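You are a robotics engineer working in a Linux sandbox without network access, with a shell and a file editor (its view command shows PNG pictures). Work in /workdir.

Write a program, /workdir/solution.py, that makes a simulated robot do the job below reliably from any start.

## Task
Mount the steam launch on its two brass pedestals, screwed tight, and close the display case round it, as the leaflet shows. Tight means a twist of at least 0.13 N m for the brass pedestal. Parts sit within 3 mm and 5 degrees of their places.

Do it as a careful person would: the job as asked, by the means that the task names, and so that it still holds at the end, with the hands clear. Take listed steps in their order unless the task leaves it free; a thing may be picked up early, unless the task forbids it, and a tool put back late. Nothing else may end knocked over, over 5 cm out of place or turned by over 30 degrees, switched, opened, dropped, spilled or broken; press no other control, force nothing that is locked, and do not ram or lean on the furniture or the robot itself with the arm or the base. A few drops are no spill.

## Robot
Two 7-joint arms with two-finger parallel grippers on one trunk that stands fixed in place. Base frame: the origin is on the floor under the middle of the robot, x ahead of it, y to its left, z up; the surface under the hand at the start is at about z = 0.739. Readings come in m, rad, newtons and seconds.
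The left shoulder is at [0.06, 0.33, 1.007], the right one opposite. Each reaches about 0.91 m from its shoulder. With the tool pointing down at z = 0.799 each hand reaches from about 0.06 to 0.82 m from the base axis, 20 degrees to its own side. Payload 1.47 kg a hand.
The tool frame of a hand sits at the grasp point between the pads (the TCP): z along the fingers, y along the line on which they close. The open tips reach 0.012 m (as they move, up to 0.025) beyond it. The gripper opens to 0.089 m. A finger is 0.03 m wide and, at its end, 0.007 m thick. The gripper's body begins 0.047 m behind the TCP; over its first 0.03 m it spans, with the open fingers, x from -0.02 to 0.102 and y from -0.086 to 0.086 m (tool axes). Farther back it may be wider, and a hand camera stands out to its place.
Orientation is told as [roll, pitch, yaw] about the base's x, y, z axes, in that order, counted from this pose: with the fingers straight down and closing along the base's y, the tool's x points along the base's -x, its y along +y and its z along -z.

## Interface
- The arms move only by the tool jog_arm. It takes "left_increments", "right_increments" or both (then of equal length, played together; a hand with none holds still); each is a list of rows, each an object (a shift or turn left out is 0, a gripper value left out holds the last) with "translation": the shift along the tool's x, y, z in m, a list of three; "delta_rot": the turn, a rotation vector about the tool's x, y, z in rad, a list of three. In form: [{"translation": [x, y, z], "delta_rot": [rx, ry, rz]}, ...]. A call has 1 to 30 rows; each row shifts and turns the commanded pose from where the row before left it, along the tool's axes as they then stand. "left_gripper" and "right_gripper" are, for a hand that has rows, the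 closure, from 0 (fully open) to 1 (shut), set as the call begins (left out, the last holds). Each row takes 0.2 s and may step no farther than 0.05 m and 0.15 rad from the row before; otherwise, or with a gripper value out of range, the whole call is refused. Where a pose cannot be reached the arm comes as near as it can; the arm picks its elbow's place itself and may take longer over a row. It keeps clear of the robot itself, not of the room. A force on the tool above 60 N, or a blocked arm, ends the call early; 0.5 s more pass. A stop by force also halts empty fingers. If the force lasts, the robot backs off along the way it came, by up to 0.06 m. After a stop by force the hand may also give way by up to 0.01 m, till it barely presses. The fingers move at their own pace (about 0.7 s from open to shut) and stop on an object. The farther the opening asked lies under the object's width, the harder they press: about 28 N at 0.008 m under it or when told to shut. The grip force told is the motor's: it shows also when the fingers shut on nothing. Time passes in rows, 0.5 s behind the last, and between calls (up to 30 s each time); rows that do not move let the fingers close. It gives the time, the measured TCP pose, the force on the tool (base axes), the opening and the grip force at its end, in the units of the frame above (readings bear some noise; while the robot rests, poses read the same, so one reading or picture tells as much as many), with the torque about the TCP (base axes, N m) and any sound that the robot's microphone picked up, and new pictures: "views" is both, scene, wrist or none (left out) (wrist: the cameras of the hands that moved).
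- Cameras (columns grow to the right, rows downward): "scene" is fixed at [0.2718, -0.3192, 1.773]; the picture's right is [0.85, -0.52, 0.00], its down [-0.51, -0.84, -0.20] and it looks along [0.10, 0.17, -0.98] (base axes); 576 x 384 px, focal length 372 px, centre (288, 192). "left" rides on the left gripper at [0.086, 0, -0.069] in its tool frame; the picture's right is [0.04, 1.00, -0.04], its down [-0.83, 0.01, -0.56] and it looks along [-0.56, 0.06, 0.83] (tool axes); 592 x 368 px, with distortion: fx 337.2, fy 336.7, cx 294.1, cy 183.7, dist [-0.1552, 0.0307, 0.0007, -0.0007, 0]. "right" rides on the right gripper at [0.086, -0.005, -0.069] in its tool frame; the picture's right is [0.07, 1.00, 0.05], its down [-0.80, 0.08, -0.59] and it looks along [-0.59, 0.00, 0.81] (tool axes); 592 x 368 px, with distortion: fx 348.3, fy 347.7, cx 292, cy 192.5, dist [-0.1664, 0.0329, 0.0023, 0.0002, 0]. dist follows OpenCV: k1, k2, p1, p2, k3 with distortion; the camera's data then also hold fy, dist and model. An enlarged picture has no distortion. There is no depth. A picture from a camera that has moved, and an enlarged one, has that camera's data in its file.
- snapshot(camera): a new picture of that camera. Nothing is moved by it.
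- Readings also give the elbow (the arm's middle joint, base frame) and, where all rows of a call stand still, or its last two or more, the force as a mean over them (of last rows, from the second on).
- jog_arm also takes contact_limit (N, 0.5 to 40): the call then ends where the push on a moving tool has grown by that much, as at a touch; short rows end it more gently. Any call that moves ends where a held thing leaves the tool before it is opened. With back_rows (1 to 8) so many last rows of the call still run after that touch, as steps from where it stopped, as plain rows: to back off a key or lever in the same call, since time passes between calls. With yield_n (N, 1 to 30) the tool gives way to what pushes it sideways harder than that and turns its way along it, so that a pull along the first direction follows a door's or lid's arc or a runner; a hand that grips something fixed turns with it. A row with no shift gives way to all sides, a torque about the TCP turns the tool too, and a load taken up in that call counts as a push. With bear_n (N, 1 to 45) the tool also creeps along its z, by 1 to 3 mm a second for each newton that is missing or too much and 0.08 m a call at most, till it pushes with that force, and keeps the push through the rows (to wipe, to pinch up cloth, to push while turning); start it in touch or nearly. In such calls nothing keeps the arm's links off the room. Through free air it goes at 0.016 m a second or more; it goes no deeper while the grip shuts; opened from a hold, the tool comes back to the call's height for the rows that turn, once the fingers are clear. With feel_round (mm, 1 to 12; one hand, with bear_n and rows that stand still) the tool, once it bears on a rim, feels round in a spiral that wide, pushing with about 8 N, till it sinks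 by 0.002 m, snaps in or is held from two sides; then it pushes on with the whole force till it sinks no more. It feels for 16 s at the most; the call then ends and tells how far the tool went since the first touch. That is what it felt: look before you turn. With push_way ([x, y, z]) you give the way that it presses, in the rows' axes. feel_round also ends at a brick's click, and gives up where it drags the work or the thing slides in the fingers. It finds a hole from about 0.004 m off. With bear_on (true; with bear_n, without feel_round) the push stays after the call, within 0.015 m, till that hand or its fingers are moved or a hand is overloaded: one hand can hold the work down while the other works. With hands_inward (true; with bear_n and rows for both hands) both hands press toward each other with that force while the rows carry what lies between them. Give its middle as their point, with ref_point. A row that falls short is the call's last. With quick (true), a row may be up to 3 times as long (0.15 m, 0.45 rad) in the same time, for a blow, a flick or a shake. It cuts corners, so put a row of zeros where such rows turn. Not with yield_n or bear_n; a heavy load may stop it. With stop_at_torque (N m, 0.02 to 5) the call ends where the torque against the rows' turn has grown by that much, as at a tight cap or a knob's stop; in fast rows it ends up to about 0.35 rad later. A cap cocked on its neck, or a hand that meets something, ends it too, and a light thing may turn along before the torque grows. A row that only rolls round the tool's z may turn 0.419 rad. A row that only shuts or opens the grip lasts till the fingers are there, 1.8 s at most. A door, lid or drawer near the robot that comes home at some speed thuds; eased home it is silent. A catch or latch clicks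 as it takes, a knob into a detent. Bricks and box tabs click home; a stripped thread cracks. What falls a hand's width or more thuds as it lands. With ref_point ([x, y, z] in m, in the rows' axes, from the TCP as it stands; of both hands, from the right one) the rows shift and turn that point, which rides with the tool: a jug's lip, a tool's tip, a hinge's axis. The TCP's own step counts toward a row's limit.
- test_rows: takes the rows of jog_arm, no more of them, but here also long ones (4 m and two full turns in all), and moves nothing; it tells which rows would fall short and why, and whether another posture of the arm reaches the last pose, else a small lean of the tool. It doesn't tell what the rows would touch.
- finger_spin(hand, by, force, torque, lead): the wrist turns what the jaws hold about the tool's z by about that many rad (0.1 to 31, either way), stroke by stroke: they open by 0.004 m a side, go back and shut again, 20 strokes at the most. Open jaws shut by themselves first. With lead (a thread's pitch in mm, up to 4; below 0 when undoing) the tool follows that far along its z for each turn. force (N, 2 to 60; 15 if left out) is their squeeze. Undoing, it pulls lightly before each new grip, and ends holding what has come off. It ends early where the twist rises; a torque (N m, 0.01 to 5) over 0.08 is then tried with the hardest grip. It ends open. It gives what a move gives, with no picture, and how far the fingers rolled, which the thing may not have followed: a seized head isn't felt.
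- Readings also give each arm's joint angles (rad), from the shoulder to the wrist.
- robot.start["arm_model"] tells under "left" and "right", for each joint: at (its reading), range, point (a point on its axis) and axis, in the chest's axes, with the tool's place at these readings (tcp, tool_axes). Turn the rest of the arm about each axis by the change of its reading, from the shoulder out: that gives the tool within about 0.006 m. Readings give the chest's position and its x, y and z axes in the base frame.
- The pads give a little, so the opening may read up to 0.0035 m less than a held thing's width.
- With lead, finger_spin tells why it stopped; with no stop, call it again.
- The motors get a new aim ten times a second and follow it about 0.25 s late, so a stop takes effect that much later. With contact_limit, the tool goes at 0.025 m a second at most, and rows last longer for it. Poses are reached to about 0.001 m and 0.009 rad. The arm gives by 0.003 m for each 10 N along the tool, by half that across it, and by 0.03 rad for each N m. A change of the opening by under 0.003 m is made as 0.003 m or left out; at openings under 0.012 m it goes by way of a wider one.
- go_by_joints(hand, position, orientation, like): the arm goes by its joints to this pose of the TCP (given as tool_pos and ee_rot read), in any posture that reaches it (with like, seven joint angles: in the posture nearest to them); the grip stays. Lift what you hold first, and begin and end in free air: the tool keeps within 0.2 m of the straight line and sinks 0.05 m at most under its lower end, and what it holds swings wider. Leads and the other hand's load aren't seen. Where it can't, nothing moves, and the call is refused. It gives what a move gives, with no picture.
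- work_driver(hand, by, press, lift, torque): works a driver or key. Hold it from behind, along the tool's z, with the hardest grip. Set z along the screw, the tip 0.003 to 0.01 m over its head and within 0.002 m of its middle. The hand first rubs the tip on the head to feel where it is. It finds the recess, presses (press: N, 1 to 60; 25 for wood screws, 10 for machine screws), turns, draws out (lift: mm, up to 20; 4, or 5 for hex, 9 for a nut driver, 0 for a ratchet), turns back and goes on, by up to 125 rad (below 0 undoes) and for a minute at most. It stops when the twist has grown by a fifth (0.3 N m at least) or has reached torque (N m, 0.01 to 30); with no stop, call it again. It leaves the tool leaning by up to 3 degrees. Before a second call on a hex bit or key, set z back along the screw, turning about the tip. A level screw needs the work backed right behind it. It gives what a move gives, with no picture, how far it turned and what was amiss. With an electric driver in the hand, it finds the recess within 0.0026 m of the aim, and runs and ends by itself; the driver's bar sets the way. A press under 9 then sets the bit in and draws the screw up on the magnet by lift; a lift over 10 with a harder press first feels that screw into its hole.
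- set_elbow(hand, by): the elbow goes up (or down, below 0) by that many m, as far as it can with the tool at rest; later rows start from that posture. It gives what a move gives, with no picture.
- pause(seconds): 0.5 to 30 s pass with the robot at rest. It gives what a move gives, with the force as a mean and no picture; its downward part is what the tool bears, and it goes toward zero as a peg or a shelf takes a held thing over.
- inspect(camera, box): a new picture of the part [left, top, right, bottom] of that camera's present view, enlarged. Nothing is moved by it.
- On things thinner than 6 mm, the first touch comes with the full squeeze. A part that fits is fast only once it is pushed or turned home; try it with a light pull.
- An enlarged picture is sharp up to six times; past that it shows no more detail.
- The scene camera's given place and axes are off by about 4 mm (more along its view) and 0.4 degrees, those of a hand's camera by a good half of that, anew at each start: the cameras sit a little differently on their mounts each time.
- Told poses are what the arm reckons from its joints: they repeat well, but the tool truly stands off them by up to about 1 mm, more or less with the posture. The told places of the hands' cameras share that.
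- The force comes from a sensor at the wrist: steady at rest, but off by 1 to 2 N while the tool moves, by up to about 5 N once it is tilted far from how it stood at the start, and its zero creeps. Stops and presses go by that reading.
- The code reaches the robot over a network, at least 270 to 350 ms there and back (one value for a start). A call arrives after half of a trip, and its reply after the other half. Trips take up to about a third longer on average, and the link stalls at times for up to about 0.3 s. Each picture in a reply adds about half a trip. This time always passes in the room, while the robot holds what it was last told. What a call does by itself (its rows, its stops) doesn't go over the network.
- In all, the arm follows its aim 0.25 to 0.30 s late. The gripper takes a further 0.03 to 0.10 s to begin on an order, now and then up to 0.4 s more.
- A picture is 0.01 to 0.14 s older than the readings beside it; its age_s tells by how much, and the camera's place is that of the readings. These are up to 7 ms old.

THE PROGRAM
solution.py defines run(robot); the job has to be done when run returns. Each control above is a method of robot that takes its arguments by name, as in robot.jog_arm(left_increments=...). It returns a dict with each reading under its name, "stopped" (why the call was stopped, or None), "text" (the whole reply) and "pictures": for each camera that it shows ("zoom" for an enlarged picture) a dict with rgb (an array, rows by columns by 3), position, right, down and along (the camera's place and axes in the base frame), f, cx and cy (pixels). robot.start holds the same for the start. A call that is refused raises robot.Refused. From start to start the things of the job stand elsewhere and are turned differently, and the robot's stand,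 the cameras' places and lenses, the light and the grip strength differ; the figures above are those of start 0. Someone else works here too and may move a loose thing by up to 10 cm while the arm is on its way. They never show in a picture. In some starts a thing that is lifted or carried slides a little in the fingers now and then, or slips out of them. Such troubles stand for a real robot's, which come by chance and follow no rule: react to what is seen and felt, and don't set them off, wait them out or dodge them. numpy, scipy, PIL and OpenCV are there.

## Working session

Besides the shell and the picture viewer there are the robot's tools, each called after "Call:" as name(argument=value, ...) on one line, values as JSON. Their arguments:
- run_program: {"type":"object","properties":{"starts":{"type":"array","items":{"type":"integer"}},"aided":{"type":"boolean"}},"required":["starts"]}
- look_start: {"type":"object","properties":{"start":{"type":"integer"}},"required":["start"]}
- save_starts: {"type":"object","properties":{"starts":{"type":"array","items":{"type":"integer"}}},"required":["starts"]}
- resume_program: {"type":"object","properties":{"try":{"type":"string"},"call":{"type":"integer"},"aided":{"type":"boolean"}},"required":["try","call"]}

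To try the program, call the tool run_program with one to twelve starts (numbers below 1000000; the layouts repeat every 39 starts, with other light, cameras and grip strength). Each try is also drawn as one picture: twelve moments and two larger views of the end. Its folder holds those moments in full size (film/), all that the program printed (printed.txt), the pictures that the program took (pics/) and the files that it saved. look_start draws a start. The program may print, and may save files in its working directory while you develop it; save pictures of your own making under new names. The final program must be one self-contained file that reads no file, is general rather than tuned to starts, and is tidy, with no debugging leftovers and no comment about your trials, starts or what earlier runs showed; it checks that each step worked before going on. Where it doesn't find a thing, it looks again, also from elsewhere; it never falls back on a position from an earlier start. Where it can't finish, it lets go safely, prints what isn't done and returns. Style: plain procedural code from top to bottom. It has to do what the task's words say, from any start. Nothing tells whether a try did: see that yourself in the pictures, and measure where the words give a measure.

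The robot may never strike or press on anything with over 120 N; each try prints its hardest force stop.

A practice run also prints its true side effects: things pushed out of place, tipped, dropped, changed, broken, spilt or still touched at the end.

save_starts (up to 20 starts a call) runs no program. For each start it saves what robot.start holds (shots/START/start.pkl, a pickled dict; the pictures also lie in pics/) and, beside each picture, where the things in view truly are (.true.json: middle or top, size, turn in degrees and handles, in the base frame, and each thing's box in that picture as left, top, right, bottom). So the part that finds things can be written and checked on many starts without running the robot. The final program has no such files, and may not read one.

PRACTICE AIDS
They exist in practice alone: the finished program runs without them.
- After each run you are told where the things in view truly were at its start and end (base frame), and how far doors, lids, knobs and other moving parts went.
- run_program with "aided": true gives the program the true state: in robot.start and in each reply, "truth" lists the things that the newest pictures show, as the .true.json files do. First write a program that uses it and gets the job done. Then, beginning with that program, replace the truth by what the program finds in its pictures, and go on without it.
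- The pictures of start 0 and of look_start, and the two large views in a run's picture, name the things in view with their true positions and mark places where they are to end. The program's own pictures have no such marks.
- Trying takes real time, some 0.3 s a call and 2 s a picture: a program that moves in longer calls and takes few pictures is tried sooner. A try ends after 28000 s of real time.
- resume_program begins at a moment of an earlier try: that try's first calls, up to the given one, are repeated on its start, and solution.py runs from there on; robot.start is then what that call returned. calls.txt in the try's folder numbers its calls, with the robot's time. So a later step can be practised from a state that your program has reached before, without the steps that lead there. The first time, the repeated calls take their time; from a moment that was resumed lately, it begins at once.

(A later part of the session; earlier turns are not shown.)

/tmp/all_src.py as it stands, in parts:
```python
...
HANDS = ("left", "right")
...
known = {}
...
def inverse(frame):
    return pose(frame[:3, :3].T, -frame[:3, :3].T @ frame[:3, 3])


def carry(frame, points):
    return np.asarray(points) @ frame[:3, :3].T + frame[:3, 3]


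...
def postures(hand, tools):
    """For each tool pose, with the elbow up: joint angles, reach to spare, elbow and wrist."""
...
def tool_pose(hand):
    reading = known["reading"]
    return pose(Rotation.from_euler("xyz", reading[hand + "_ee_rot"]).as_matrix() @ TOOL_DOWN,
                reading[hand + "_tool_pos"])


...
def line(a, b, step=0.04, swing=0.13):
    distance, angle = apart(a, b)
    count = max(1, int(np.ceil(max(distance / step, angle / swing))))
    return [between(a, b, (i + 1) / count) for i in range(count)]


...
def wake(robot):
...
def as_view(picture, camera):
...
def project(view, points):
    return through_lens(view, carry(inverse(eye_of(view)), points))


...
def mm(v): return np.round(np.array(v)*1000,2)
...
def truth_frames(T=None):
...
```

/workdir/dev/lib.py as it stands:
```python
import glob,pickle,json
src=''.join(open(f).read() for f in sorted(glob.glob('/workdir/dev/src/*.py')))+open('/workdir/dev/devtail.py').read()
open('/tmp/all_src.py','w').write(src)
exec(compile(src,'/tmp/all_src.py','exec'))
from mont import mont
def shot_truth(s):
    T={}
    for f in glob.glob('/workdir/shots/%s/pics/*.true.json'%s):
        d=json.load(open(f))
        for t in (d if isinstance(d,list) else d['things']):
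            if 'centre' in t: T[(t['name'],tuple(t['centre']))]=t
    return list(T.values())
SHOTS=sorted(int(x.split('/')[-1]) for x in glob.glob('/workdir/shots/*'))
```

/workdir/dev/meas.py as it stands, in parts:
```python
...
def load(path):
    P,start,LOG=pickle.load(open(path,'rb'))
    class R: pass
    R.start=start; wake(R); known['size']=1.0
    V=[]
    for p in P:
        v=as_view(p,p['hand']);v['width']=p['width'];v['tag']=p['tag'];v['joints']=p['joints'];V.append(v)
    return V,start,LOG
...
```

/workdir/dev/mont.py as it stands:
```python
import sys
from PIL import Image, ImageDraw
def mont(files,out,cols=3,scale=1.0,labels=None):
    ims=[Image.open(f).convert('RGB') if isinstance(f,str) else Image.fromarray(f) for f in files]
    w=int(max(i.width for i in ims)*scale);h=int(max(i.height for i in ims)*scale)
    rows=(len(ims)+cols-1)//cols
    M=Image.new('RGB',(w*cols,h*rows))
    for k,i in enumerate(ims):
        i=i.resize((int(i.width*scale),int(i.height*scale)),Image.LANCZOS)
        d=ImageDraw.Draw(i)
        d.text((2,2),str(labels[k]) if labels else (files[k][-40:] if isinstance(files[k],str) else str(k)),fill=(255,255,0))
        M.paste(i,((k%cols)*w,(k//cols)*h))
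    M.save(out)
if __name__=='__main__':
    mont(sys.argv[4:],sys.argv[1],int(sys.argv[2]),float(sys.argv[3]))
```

Call:
run_program(starts=[1,2,3,4,7,9,12,15,17,19,22,23], aided=true)

```text
start 1: the program ran to its end; ended at 92 s after 37 calls; force stops 0; side effects: none; picture: runs/016_start1/film.png
truly, at the start (base frame, m): display case base middle [0.571, -0.05, 0.828], turned -96.0 degrees; model steam launch middle [0.438, 0.121, 0.783], turned -138.0 degrees; display case lid middle [0.516, -0.354, 0.777], turned 77.0 degrees; long pane middle [0.615, 0.268, 0.821], turned -13.0 degrees; short pane middle [0.662, 0.174, 0.821], turned -13.0 degrees; long pane middle [0.607, 0.235, 0.821], turned -13.0 degrees; short pane middle [0.654, 0.14, 0.821], turned -13.0 degrees; brass pedestal middle [0.433, -0.128, 0.773], turned 105.0 degrees; brass pedestal middle [0.405, -0.306, 0.773], turned 68.0 degrees; display case project board middle [0.524, -0.039, 0.766], turned -103.0 degrees
truly, at the end (base frame, m): display case base middle [0.571, -0.05, 0.828], turned -96.0 degrees; model steam launch middle [0.438, 0.121, 0.783], turned -138.0 degrees; display case lid middle [0.516, -0.354, 0.777], turned 77.0 degrees; long pane middle [0.615, 0.268, 0.821], turned -13.0 degrees; short pane middle [0.662, 0.174, 0.821], turned -13.0 degrees; long pane middle [0.607, 0.235, 0.821], turned -13.0 degrees; short pane middle [0.654, 0.14, 0.821], turned -13.0 degrees; brass pedestal middle [0.433, -0.128, 0.773], turned 105.0 degrees; brass pedestal middle [0.405, -0.306, 0.773], turned 68.0 degrees; display case leaflet middle [0.815, -0.142, 0.882], turned -99.0 degrees; display case project board middle [0.524, -0.039, 0.766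], turned -103.0 degrees
true size 1.0104166666666667

start 2: the program ran to its end; ended at 84 s after 35 calls; force stops 0; side effects: none; picture: runs/016_start2/film.png
truly, at the start (base frame, m): display case base middle [0.517, 0.122, 0.809], turned -81.0 degrees; model steam launch middle [0.278, 0.094, 0.771], turned 105.0 degrees; display case lid middle [0.43, -0.168, 0.759], turned -174.0 degrees; long pane middle [0.454, 0.421, 0.802], turned 3.0 degrees; short pane middle [0.523, 0.344, 0.802], turned 3.0 degrees; long pane middle [0.455, 0.387, 0.802], turned 3.0 degrees; short pane middle [0.524, 0.312, 0.802], turned 3.0 degrees; brass pedestal middle [0.316, 0.241, 0.756], turned 74.0 degrees; brass pedestal middle [0.363, -0.027, 0.759], turned 153.0 degrees; display case project board middle [0.45, 0.108, 0.749], turned -87.0 degrees
truly, at the end (base frame, m): display case base middle [0.517, 0.122, 0.809], turned -81.0 degrees; model steam launch middle [0.278, 0.094, 0.771], turned 105.0 degrees; display case lid middle [0.43, -0.168, 0.759], turned -174.0 degrees; long pane middle [0.454, 0.421, 0.802], turned 3.0 degrees; short pane middle [0.523, 0.344, 0.802], turned 3.0 degrees; long pane middle [0.455, 0.387, 0.802], turned 3.0 degrees; short pane middle [0.524, 0.312, 0.802], turned 3.0 degrees; brass pedestal middle [0.316, 0.241, 0.756], turned 74.0 degrees; brass pedestal middle [0.363, -0.027, 0.759], turned 153.0 degrees; display case project board middle [0.45, 0.108, 0.749], turned -87.0 degrees; display case leaflet middle [0.766, 0.055, 0.865], turned -94.0 degrees
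true size 0.986111111111111

start 3: the program ran to its end; ended at 79 s after 35 calls; force stops 0; side effects: none; picture: runs/016_start3/film.png
truly, at the start (base frame, m): display case base middle [0.621, 0.051, 0.815], turned -72.0 degrees; model steam launch middle [0.412, 0.113, 0.769], turned 76.0 degrees; display case lid middle [0.622, -0.261, 0.763], turned 21.0 degrees; long pane middle [0.514, 0.371, 0.808], turned 13.0 degrees; short pane middle [0.6, 0.305, 0.808], turned 13.0 degrees; long pane middle [0.522, 0.337, 0.808], turned 13.0 degrees; short pane middle [0.608, 0.271, 0.808], turned 13.0 degrees; brass pedestal middle [0.445, -0.057, 0.759], turned 71.0 degrees; brass pedestal middle [0.569, -0.097, 0.759], turned -2.0 degrees; display case project board middle [0.568, 0.045, 0.751], turned -77.0 degrees
truly, at the end (base frame, m): display case base middle [0.621, 0.051, 0.815], turned -72.0 degrees; model steam launch middle [0.412, 0.113, 0.769], turned 76.0 degrees; display case lid middle [0.622, -0.261, 0.763], turned 21.0 degrees; long pane middle [0.514, 0.371, 0.808], turned 13.0 degrees; short pane middle [0.6, 0.305, 0.808], turned 13.0 degrees; long pane middle [0.522, 0.337, 0.808], turned 13.0 degrees; short pane middle [0.608, 0.271, 0.808], turned 13.0 degrees; brass pedestal middle [0.445, -0.057, 0.759], turned 71.0 degrees; brass pedestal middle [0.569, -0.097, 0.759], turned -2.0 degrees; display case leaflet middle [0.885, 0.123, 0.867], turned -83.0 degrees; display case project board middle [0.568, 0.045, 0.751], turned -77.0 degrees
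true size 1.0416666666666667

start 4: the program crashed; ended at 12 s after 2 calls; force stops 0; side effects: none; picture: runs/016_start4/film.png
truly, at the start (base frame, m): display case base middle [0.552, 0.135, 0.824], turned -99.0 degrees; model steam launch middle [0.363, 0.029, 0.795], turned -96.0 degrees; display case lid middle [0.597, -0.212, 0.771], turned 107.0 degrees; long pane middle [0.521, 0.453, 0.817], turned 1.0 degrees; short pane middle [0.592, 0.371, 0.817], turned 1.0 degrees; long pane middle [0.521, 0.418, 0.817], turned 1.0 degrees; short pane middle [0.593, 0.335, 0.817], turned 1.0 degrees; brass pedestal middle [0.35, 0.251, 0.767], turned -23.0 degrees; brass pedestal middle [0.462, -0.192, 0.767], turned -17.0 degrees; display case project board middle [0.509, 0.122, 0.76], turned -89.0 degrees
truly, at the end (base frame, m): display case base middle [0.552, 0.135, 0.824], turned -99.0 degrees; model steam launch middle [0.363, 0.029, 0.795], turned -96.0 degrees; display case lid middle [0.597, -0.212, 0.771], turned 107.0 degrees; long pane middle [0.521, 0.453, 0.817], turned 1.0 degrees; short pane middle [0.592, 0.371, 0.817], turned 1.0 degrees; long pane middle [0.521, 0.418, 0.817], turned 1.0 degrees; short pane middle [0.593, 0.335, 0.817], turned 1.0 degrees; brass pedestal middle [0.35, 0.251, 0.767], turned -23.0 degrees; brass pedestal middle [0.462, -0.192, 0.767], turned -17.0 degrees
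true size 1.0486111111111112
   [2] stop: stopped in row 14 (right hand): the arm was blocked (forearm on something outside); the commanded pose is now the measured one
Traceback (most recent call last):
  File "solution.py", line 873, in run
    go_to_see(h,'',(x,s*y,.75),.46,.1,way=np.pi);tag(snapshot(h),'survey')
    ~~~~~~~~~^^^^^^^^^^^^^^^^^^^^^^^^^^^^^^^^^^^
  File "solution.py", line 787, in go_to_see
    travel(hand, poses[best])
    ~~~~~~^^^^^^^^^^^^^^^^^^^
  File "solution.py", line 740, in travel
    raise Trouble(f"the {hand} hand was stopped on its way")
<run_path>.Trouble: the right hand was stopped on its way

start 7: the program ran to its end; ended at 83 s after 35 calls; force stops 0; side effects: none; picture: runs/016_start7/film.png
truly, at the start (base frame, m): display case base middle [0.554, 0.054, 0.828], turned -91.0 degrees; model steam launch middle [0.372, 0.19, 0.799], turned 53.0 degrees; display case lid middle [0.398, -0.242, 0.775], turned 147.0 degrees; long pane middle [0.556, 0.36, 0.82], turned -9.0 degrees; short pane middle [0.61, 0.267, 0.82], turned -9.0 degrees; long pane middle [0.55, 0.326, 0.82], turned -9.0 degrees; short pane middle [0.605, 0.233, 0.82], turned -9.0 degrees; brass pedestal middle [0.321, -0.057, 0.771], turned 49.0 degrees; brass pedestal middle [0.406, -0.117, 0.771], turned 3.0 degrees; display case project board middle [0.485, 0.041, 0.764], turned -99.0 degrees; display case leaflet middle [0.791, -0.04, 0.88], turned -90.0 degrees
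truly, at the end (base frame, m): display case base middle [0.554, 0.054, 0.828], turned -91.0 degrees; model steam launch middle [0.372, 0.19, 0.799], turned 53.0 degrees; display case lid middle [0.398, -0.242, 0.775], turned 147.0 degrees; long pane middle [0.556, 0.36, 0.82], turned -9.0 degrees; short pane middle [0.61, 0.267, 0.82], turned -9.0 degrees; long pane middle [0.55, 0.326, 0.82], turned -9.0 degrees; short pane middle [0.605, 0.233, 0.82], turned -9.0 degrees; brass pedestal middle [0.321, -0.057, 0.771], turned 49.0 degrees; brass pedestal middle [0.406, -0.117, 0.771], turned 3.0 degrees; display case leaflet middle [0.791, -0.04, 0.88], turned -90.0 degrees; display case project board middle [0.485, 0.041, 0.764], turned -99.0 degrees
true size 1.0347222222222223

start 9: the program ran to its end; ended at 89 s after 35 calls; force stops 0; side effects: none; picture: runs/016_start9/film.png
truly, at the start (base frame, m): display case base middle [0.584, -0.239, 0.814], turned -95.0 degrees; model steam launch middle [0.416, 0.002, 0.785], turned 77.0 degrees; display case lid middle [0.447, -0.515, 0.762], turned 149.0 degrees; long pane middle [0.606, 0.171, 0.807], turned -11.0 degrees; short pane middle [0.656, 0.076, 0.807], turned -11.0 degrees; long pane middle [0.599, 0.136, 0.807], turned -11.0 degrees; short pane middle [0.65, 0.043, 0.807], turned -11.0 degrees; brass pedestal middle [0.392, -0.207, 0.758], turned -55.0 degrees; brass pedestal middle [0.399, -0.292, 0.758], turned 9.0 degrees; display case project board middle [0.522, -0.145, 0.751], turned -101.0 degrees
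truly, at the end (base frame, m): display case base middle [0.584, -0.239, 0.814], turned -95.0 degrees; model steam launch middle [0.416, 0.002, 0.785], turned 77.0 degrees; display case lid middle [0.447, -0.515, 0.762], turned 149.0 degrees; long pane middle [0.606, 0.171, 0.807], turned -11.0 degrees; short pane middle [0.656, 0.076, 0.807], turned -11.0 degrees; long pane middle [0.599, 0.136, 0.807], turned -11.0 degrees; short pane middle [0.65, 0.043, 0.807], turned -11.0 degrees; brass pedestal middle [0.392, -0.207, 0.758], turned -55.0 degrees; brass pedestal middle [0.399, -0.292, 0.758], turned 9.0 degrees; display case project board middle [0.522, -0.145, 0.751], turned -101.0 degrees; display case leaflet middle [0.836, -0.245, 0.867], turned -107.0 degrees
true size 1.03125

start 12: the program crashed; ended at 7 s after 2 calls; force stops 0; side effects: none; picture: runs/016_start12/film.png
truly, at the start (base frame, m): display case base middle [0.649, 0.063, 0.819], turned -94.0 degrees; model steam launch middle [0.524, 0.019, 0.773], turned 61.0 degrees; display case lid middle [0.485, -0.253, 0.767], turned -2.0 degrees; long pane middle [0.626, 0.384, 0.812], turned -5.0 degrees; short pane middle [0.686, 0.295, 0.812], turned -5.0 degrees; long pane middle [0.623, 0.349, 0.812], turned -5.0 degrees; short pane middle [0.683, 0.261, 0.812], turned -5.0 degrees; brass pedestal middle [0.389, -0.014, 0.751], turned 87.0 degrees; brass pedestal middle [0.479, -0.099, 0.763], turned 93.0 degrees; display case project board middle [0.576, 0.061, 0.756], turned -95.0 degrees
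truly, at the end (base frame, m): display case base middle [0.649, 0.063, 0.819], turned -94.0 degrees; model steam launch middle [0.524, 0.019, 0.773], turned 61.0 degrees; display case lid middle [0.485, -0.253, 0.767], turned -2.0 degrees; long pane middle [0.626, 0.384, 0.812], turned -5.0 degrees; short pane middle [0.686, 0.295, 0.812], turned -5.0 degrees; long pane middle [0.623, 0.349, 0.812], turned -5.0 degrees; short pane middle [0.683, 0.261, 0.812], turned -5.0 degrees; brass pedestal middle [0.389, -0.014, 0.751], turned 87.0 degrees; brass pedestal middle [0.479, -0.099, 0.763], turned 93.0 degrees; display case project board middle [0.576, 0.061, 0.756], turned -95.0 degrees
true size 1.027777777777778
   [2] stop: stopped in row 10 (right hand): the arm was blocked (forearm on something outside); the commanded pose is now the measured one
Traceback (most recent call last):
  File "solution.py", line 873, in run
    go_to_see(h,'',(x,s*y,.75),.46,.1,way=np.pi);tag(snapshot(h),'survey')
    ~~~~~~~~~^^^^^^^^^^^^^^^^^^^^^^^^^^^^^^^^^^^
  File "solution.py", line 787, in go_to_see
    travel(hand, poses[best])
    ~~~~~~^^^^^^^^^^^^^^^^^^^
  File "solution.py", line 740, in travel
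    raise Trouble(f"the {hand} hand was stopped on its way")
<run_path>.Trouble: the right hand was stopped on its way

start 15: the program ran to its end; ended at 86 s after 35 calls; force stops 0; side effects: none; picture: runs/016_start15/film.png
truly, at the start (base frame, m): display case base middle [0.49, -0.073, 0.816], turned -79.0 degrees; model steam launch middle [0.272, 0.161, 0.769], turned 52.0 degrees; display case lid middle [0.416, -0.313, 0.766], turned -173.0 degrees; long pane middle [0.464, 0.263, 0.809], turned -3.0 degrees; short pane middle [0.528, 0.19, 0.805], turned 2.0 degrees; long pane middle [0.462, 0.229, 0.809], turned -3.0 degrees; short pane middle [0.524, 0.147, 0.809], turned -3.0 degrees; brass pedestal middle [0.269, -0.113, 0.762], turned 64.0 degrees; brass pedestal middle [0.359, -0.192, 0.762], turned 68.0 degrees; display case project board middle [0.43, -0.05, 0.755], turned -93.0 degrees; display case leaflet middle [0.749, -0.155, 0.872], turned -93.0 degrees
truly, at the end (base frame, m): display case base middle [0.49, -0.073, 0.816], turned -79.0 degrees; model steam launch middle [0.272, 0.161, 0.769], turned 52.0 degrees; display case lid middle [0.416, -0.313, 0.766], turned -173.0 degrees; long pane middle [0.464, 0.263, 0.809], turned -3.0 degrees; short pane middle [0.528, 0.19, 0.805], turned 2.0 degrees; long pane middle [0.462, 0.229, 0.809], turned -3.0 degrees; short pane middle [0.524, 0.147, 0.809], turned -3.0 degrees; brass pedestal middle [0.269, -0.113, 0.762], turned 64.0 degrees; brass pedestal middle [0.359, -0.192, 0.762], turned 68.0 degrees; display case project board middle [0.43, -0.05, 0.755], turned -93.0 degrees; display case leaflet middle [0.749, -0.155, 0.872], turned -93.0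 degrees
true size 0.9930555555555556

start 17: the program ran to its end; ended at 80 s after 35 calls; force stops 0; side effects: none; picture: runs/016_start17/film.png
truly, at the start (base frame, m): display case base middle [0.581, 0.078, 0.816], turned 113.0 degrees; model steam launch middle [0.315, 0.1, 0.775], turned -68.0 degrees; display case lid middle [0.569, -0.233, 0.764], turned 12.0 degrees; long pane middle [0.456, 0.355, 0.809], turned 12.0 degrees; short pane middle [0.541, 0.288, 0.809], turned 12.0 degrees; long pane middle [0.463, 0.321, 0.809], turned 12.0 degrees; short pane middle [0.548, 0.253, 0.809], turned 12.0 degrees; brass pedestal middle [0.374, -0.084, 0.76], turned -54.0 degrees; brass pedestal middle [0.544, -0.133, 0.76], turned -53.0 degrees; display case project board middle [0.506, 0.03, 0.752], turned -78.0 degrees; display case leaflet middle [0.823, 0.166, 0.868], turned -91.0 degrees
truly, at the end (base frame, m): display case base middle [0.581, 0.078, 0.816], turned 113.0 degrees; model steam launch middle [0.315, 0.1, 0.775], turned -68.0 degrees; display case lid middle [0.569, -0.233, 0.764], turned 12.0 degrees; long pane middle [0.456, 0.355, 0.809], turned 12.0 degrees; short pane middle [0.541, 0.288, 0.809], turned 12.0 degrees; long pane middle [0.463, 0.321, 0.809], turned 12.0 degrees; short pane middle [0.548, 0.253, 0.809], turned 12.0 degrees; brass pedestal middle [0.374, -0.084, 0.76], turned -54.0 degrees; brass pedestal middle [0.544, -0.133, 0.76], turned -53.0 degrees; display case project board middle [0.506, 0.03, 0.752], turned -78.0 degrees; display case leaflet middle [0.823, 0.166, 0.868], turned -91.0 degrees
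true size 1.0381944444444444

start 19: the program ran to its end; ended at 83 s after 35 calls; force stops 0; side effects: none; picture: runs/016_start19/film.png
truly, at the start (base frame, m): display case base middle [0.516, -0.007, 0.825], turned -77.0 degrees; model steam launch middle [0.363, 0.046, 0.803], turned 101.0 degrees; display case lid middle [0.501, -0.266, 0.775], turned -160.0 degrees; long pane middle [0.42, 0.326, 0.814], turned 11.0 degrees; short pane middle [0.498, 0.252, 0.818], turned 11.0 degrees; long pane middle [0.425, 0.285, 0.818], turned 11.0 degrees; short pane middle [0.504, 0.22, 0.818], turned 11.0 degrees; brass pedestal middle [0.273, -0.033, 0.759], turned -169.0 degrees; brass pedestal middle [0.434, -0.155, 0.771], turned 38.0 degrees; display case project board middle [0.457, 0.006, 0.764], turned -79.0 degrees; display case leaflet middle [0.754, 0.101, 0.881], turned -88.0 degrees
truly, at the end (base frame, m): display case base middle [0.516, -0.007, 0.825], turned -77.0 degrees; model steam launch middle [0.363, 0.046, 0.803], turned 101.0 degrees; display case lid middle [0.501, -0.266, 0.775], turned -160.0 degrees; long pane middle [0.42, 0.326, 0.814], turned 11.0 degrees; short pane middle [0.498, 0.252, 0.818], turned 11.0 degrees; long pane middle [0.425, 0.285, 0.818], turned 11.0 degrees; short pane middle [0.504, 0.22, 0.818], turned 11.0 degrees; brass pedestal middle [0.434, -0.155, 0.771], turned 38.0 degrees; display case leaflet middle [0.754, 0.101, 0.881], turned -88.0 degrees; display case project board middle [0.457, 0.006, 0.764], turned -79.0 degrees
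true size 0.9930555555555556

start 22: the program ran to its end; ended at 87 s after 35 calls; force stops 0; side effects: none; picture: runs/016_start22/film.png
truly, at the start (base frame, m): display case base middle [0.659, -0.076, 0.819], turned 80.0 degrees; model steam launch middle [0.486, 0.03, 0.791], turned 95.0 degrees; display case lid middle [0.562, -0.414, 0.769], turned -34.0 degrees; long pane middle [0.66, 0.214, 0.812], turned -10.0 degrees; short pane middle [0.711, 0.123, 0.812], turned -10.0 degrees; long pane middle [0.654, 0.18, 0.812], turned -10.0 degrees; short pane middle [0.705, 0.09, 0.812], turned -10.0 degrees; brass pedestal middle [0.438, -0.123, 0.765], turned -66.0 degrees; brass pedestal middle [0.472, -0.238, 0.768], turned 161.0 degrees; display case project board middle [0.587, -0.094, 0.758], turned -100.0 degrees
truly, at the end (base frame, m): display case base middle [0.659, -0.076, 0.819], turned 80.0 degrees; model steam launch middle [0.486, 0.03, 0.791], turned 95.0 degrees; display case lid middle [0.562, -0.414, 0.769], turned -34.0 degrees; long pane middle [0.66, 0.214, 0.812], turned -10.0 degrees; short pane middle [0.711, 0.123, 0.812], turned -10.0 degrees; long pane middle [0.654, 0.18, 0.812], turned -10.0 degrees; short pane middle [0.705, 0.09, 0.812], turned -10.0 degrees; brass pedestal middle [0.438, -0.123, 0.765], turned -66.0 degrees; brass pedestal middle [0.472, -0.238, 0.768], turned 161.0 degrees; display case project board middle [0.587, -0.094, 0.758], turned -100.0 degrees; display case leaflet middle [0.899, -0.187, 0.875], turned -98.0 degrees
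true size 0.9965277777777778

start 23: the program crashed; ended at 6 s after 2 calls; force stops 0; side effects: none; picture: runs/016_start23/film.png
truly, at the start (base frame, m): display case base middle [0.606, -0.022, 0.816], turned -93.0 degrees; model steam launch middle [0.481, 0.148, 0.772], turned -145.0 degrees; display case lid middle [0.517, -0.326, 0.766], turned -92.0 degrees; long pane middle [0.658, 0.302, 0.809], turned -14.0 degrees; short pane middle [0.709, 0.223, 0.805], turned -4.0 degrees; long pane middle [0.65, 0.27, 0.809], turned -14.0 degrees; short pane middle [0.695, 0.178, 0.809], turned -14.0 degrees; brass pedestal middle [0.394, 0.022, 0.752], turned -32.0 degrees; brass pedestal middle [0.448, -0.108, 0.766], turned -103.0 degrees; display case project board middle [0.566, 0.004, 0.755], turned -104.0 degrees
truly, at the end (base frame, m): display case base middle [0.606, -0.022, 0.816], turned -93.0 degrees; model steam launch middle [0.481, 0.148, 0.772], turned -145.0 degrees; display case lid middle [0.517, -0.326, 0.766], turned -92.0 degrees; long pane middle [0.658, 0.302, 0.809], turned -14.0 degrees; short pane middle [0.709, 0.223, 0.805], turned -4.0 degrees; long pane middle [0.65, 0.27, 0.809], turned -14.0 degrees; short pane middle [0.695, 0.178, 0.809], turned -14.0 degrees; brass pedestal middle [0.394, 0.022, 0.752], turned -32.0 degrees; brass pedestal middle [0.448, -0.108, 0.766], turned -103.0 degrees; display case project board middle [0.566, 0.004, 0.755], turned -104.0 degrees
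true size 0.986111111111111
   [2] stop: stopped in row 10 (right hand): the arm was blocked (forearm on something outside); the commanded pose is now the measured one
Traceback (most recent call last):
  File "solution.py", line 873, in run
    go_to_see(h,'',(x,s*y,.75),.46,.1,way=np.pi);tag(snapshot(h),'survey')
    ~~~~~~~~~^^^^^^^^^^^^^^^^^^^^^^^^^^^^^^^^^^^
  File "solution.py", line 787, in go_to_see
    travel(hand, poses[best])
    ~~~~~~^^^^^^^^^^^^^^^^^^^
  File "solution.py", line 740, in travel
    raise Trouble(f"the {hand} hand was stopped on its way")
<run_path>.Trouble: the right hand was stopped on its way
```

```bash
cd /workdir/dev; ls ../runs/016_start12/film; python3 - <<'EOF'
from lib import *
from PIL import Image
ims=[]
for s in(4,12,23):
    V,S,L=pickle.load(open(f'/workdir/runs/016_start{s}/data.pkl','rb'))
    r=L[-1][2];print(r['right_tool_pos'],r['right_ee_rot'],r['right_joint angles'],r['right_elbow'],S['lens']['scene']['position'],L[0][2]['right_joint angles'])
    f=sorted(glob.glob(f'/workdir/runs/016_start{s}/film/*'))
    ims+=[np.array(Image.open(x).convert('RGB')) for x in (f[0],f[-1])]
mont(ims,'/tmp/m.png',2,1)
EOF
```

```text
00_0s.png
01_0s.png
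02_0s.png
03_6s.png
04_6s.png
05_6s.png
06_6s.png
07_6s.png
08_6s.png
09_7s.png
10_7s.png
11_7s.png
[0.4127, -0.1957, 1.0721] [0.131, 0.099, -1.429] [0.81, -0.511, -0.382, 2.224, -0.136, 1.244, -1.213] [0.0048, -0.417, 1.2861] [-0.225   0.9786  2.1105] [1.243, -0.218, -0.703, 2.054, -0.148, 1.257, -2.545]
[0.4117, -0.2015, 1.049] [0.072, -0.003, -0.929] [0.827, -0.456, -0.396, 2.222, -0.169, 1.276, -1.709] [0.0171, -0.406, 1.291] [0.3611 0.7391 1.4163] [1.157, -0.342, -0.665, 2.166, -0.22, 1.257, -2.552]
[0.4024, -0.2152, 1.0761] [0.073, -0.023, -0.955] [0.775, -0.499, -0.347, 2.185, -0.178, 1.358, -1.695] [0.0029, -0.411, 1.2882] [0.2266 0.8339 2.0817] [1.145, -0.421, -0.644, 2.11, -0.253, 1.381, -2.55]
```

View /tmp/m.png

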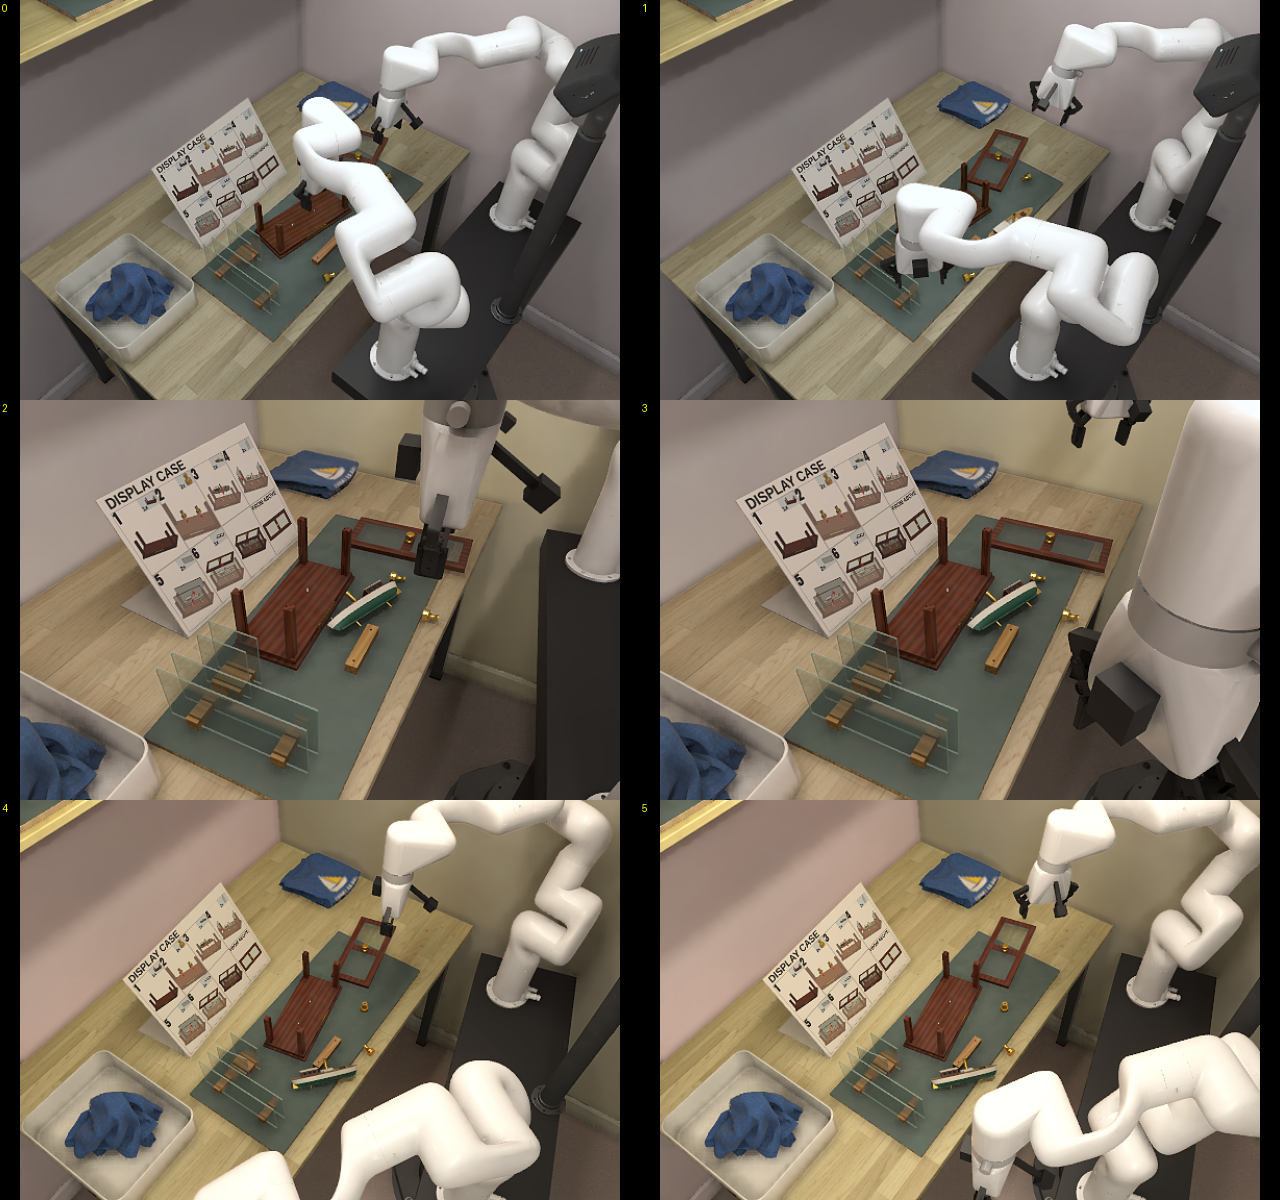

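```bash
cd /workdir/dev; python3 - <<'EOF'
from lib import *
from PIL import Image
ims=[];o=[]
for s in SHOTS:
    if s>38 and s!=53: continue
    st=pickle.load(open(f'/workdir/shots/{s}/start.pkl','rb'))
    class R: start=st
    wake(R);Bd=truth_frames(shot_truth(s))['board']
    o.append('%d: sh %.3f el %.3f q3 %.2f'%(s,carry(inverse(Bd),(.06,-.33,1))[1],carry(inverse(Bd),st['right_elbow'])[1],st['right_joint angles'][2]))
    if s in(4,12,23,2,3,8):
        v=as_view(st['pictures']['scene'],'scene');im=v['rgb'].copy()
        for y in(-.6,-.65,-.7):
            p=project(v,carry(Bd,[(-.2,y,-.012),(.6,y,-.012)])).astype(int);cv2.line(im,tuple(p[0]),tuple(p[1]),(255,0,0),1)
        p=project(v,carry(Bd,[(-.2,-.6,-.012),(-.2,.6,-.012)])).astype(int);cv2.line(im,tuple(p[0]),tuple(p[1]),(0,0,255),1)
        ims.append(im)
print(' | '.join(o))
mont(ims,'/tmp/m.png',2,1)
V,S,L=pickle.load(open(f'/workdir/runs/016_start2/data.pkl','rb'));known.update(S)
for c,a,r in L:
    for h in HANDS:
        if h+'_increments' in a:
            known['reading'].update(r);j,_,e,w=postures(h,tool_pose(h));print(h,r[h+'_joint angles'][2],mm(e[0]-r[h+'_elbow']).round())
EOF
```

```text
0: sh -0.294 el -0.452 q3 -1.18 | 1: sh -0.388 el -0.538 q3 -0.61 | 2: sh -0.417 el -0.418 q3 0.04 | 3: sh -0.251 el -0.284 q3 -0.60 | 4: sh -0.444 el -0.479 q3 -0.70 | 6: sh -0.363 el -0.350 q3 0.07 | 7: sh -0.433 el -0.478 q3 -0.62 | 8: sh -0.440 el -0.421 q3 0.45 | 9: sh -0.270 el -0.235 q3 0.75 | 10: sh -0.282 el -0.324 q3 -0.62 | 11: sh -0.400 el -0.390 q3 -0.04 | 12: sh -0.434 el -0.502 q3 -0.67 | 13: sh -0.248 el -0.317 q3 -0.34 | 15: sh -0.299 el -0.406 q3 -0.67 | 16: sh -0.251 el -0.306 q3 -0.34 | 17: sh -0.259 el -0.308 q3 -0.64 | 18: sh -0.366 el -0.542 q3 -0.94 | 19: sh -0.254 el -0.426 q3 -0.90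 | 20: sh -0.352 el -0.383 q3 -0.61 | 21: sh -0.364 el -0.521 q3 -0.99 | 22: sh -0.324 el -0.490 q3 -0.94 | 23: sh -0.446 el -0.532 q3 -0.64 | 24: sh -0.300 el -0.495 q3 -0.67 | 25: sh -0.381 el -0.417 q3 -0.21 | 26: sh -0.326 el -0.344 q3 -0.43 | 27: sh -0.203 el -0.097 q3 0.73 | 28: sh -0.391 el -0.356 q3 0.23 | 29: sh -0.253 el -0.340 q3 -0.65 | 30: sh -0.308 el -0.326 q3 -0.12 | 31: sh -0.382 el -0.479 q3 -0.41 | 32: sh -0.437 el -0.409 q3 0.79 | 33: sh -0.295 el -0.483 q3 -1.04 | 34: sh -0.380 el -0.398 q3 -0.12 | 35: sh -0.301 el -0.472 q3 -0.85 | 36: sh -0.440 el -0.419 q3 0.18 | 37: sh -0.341 el -0.392 q3 -0.65 | 38: sh -0.328 el -0.360 q3 -0.59 | 53: sh -0.436 el -0.401 q3 0.53
left -0.653 [  59. -205.   58.]
right 0.197 [ 10. -74.   6.]
right 0.41 [  5. -19.   1.]
right 0.703 [ 26. -51.   5.]
right 0.541 [-5.  9.  0.]
right 0.661 [-0. -0.  0.]
right 0.717 [-2.  2.  0.]
right 0.038 [-5. -8.  0.]
left -0.126 [-13. -43.   2.]
left -0.162 [-2. -5. -0.]
left 0.211 [28. 24.  2.]
left 0.023 [ 1.  0. -0.]
left -0.565 [-17. -56.   6.]
left -0.072 [-2. -7.  0.]
left -0.3 [ -2. -21.   0.]
left -0.492 [ -2. -55.   4.]
left -0.304 [  1. -17.   1.]
left -0.093 [-2. -4. -0.]
```

View /tmp/m.png

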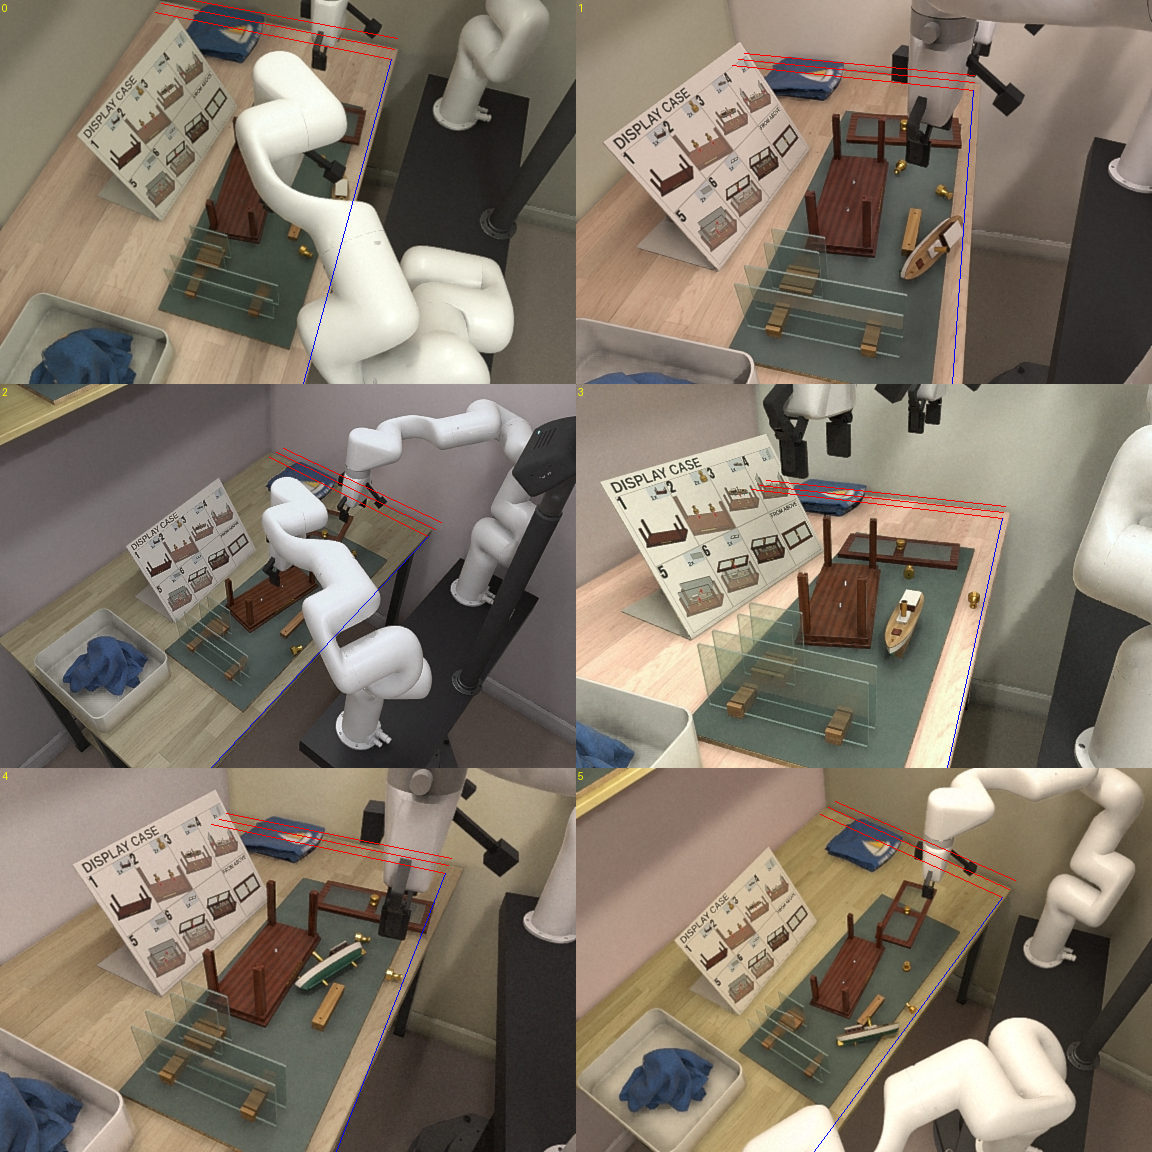

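```bash
cd /workdir/dev; grep -c go_by ../runs/00*/calls.txt; grep -h REFUSED ../runs/*/printed.txt | cut -c1-300 | sort | uniq -c | head; head -12 ../runs/009_start1/calls.txt; python3 - <<'EOF'
from lib import *
ims=[]
for s in(1,2,3,7,9,15,17,19,22):
    V,S,L=pickle.load(open(f'/workdir/runs/016_start{s}/data.pkl','rb'))
    ims+=[v['rgb'][::-1,::-1] for v in V if v['tag']=='leaflet']
mont(ims,'/tmp/m.png',3,1)
EOF
```

```text
../runs/004_start6/calls.txt:0
../runs/005_start6/calls.txt:0
../runs/006_start4/calls.txt:2
../runs/008_start0/calls.txt:35
../runs/009_start1/calls.txt:22
../runs/009_start26/calls.txt:23
      4 REFUSED go_by_joints it found no way there; nothing moved
1 5.5 s go_by_joints
2 7.0 s jog_arm
3 13.3 s go_by_joints
4 14.8 s jog_arm
5 15.2 s inspect
6 15.8 s inspect
7 21.8 s go_by_joints
8 23.4 s jog_arm
9 23.7 s inspect
10 24.3 s inspect
11 27.0 s go_by_joints
12 28.5 s jog_arm
```

View /tmp/m.png

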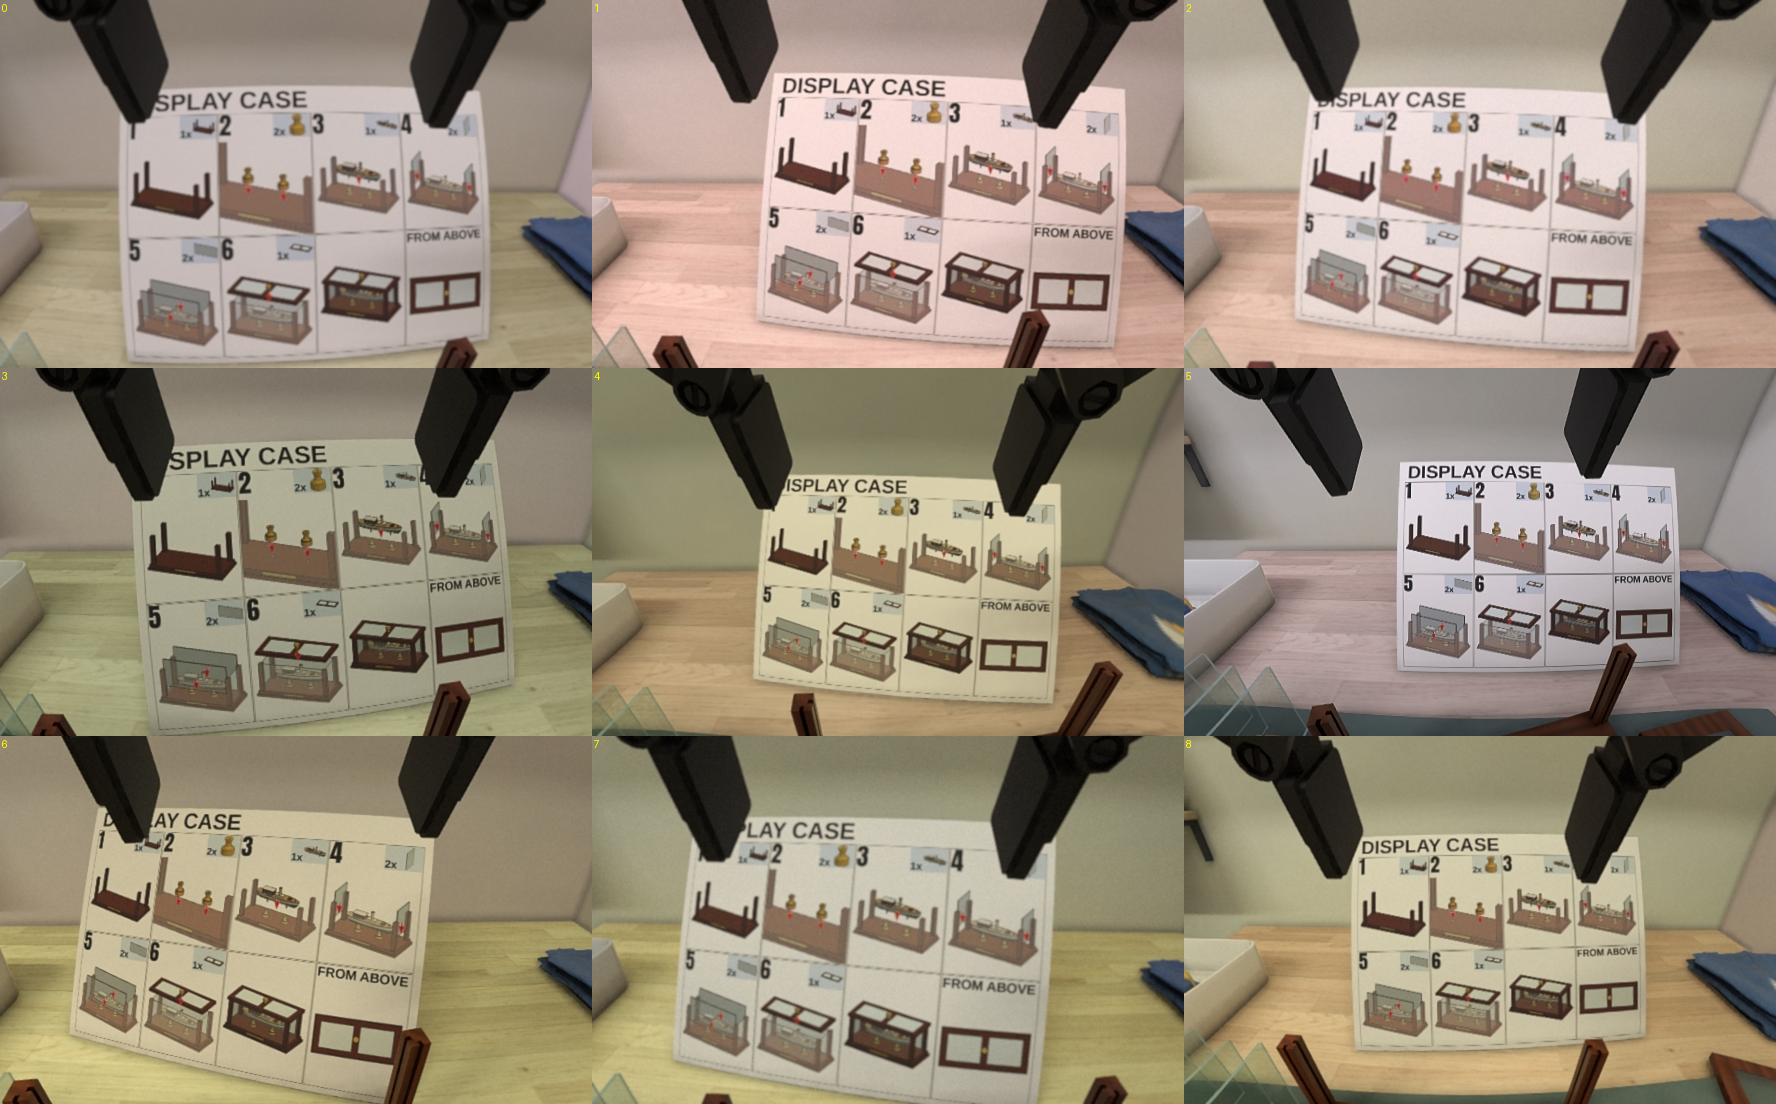

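```bash
cd /workdir/dev; python3 - <<'EOF'
from lib import *
ims=[]
for s in(1,2,7,15,19):
    V,S,L=pickle.load(open(f'/workdir/runs/016_start{s}/data.pkl','rb'))
    ims+=[v['rgb'] for v in V if v['tag']=='survey']
mont(ims,'/tmp/m.png',4,.8)
EOF
```

```text
(no output)
```

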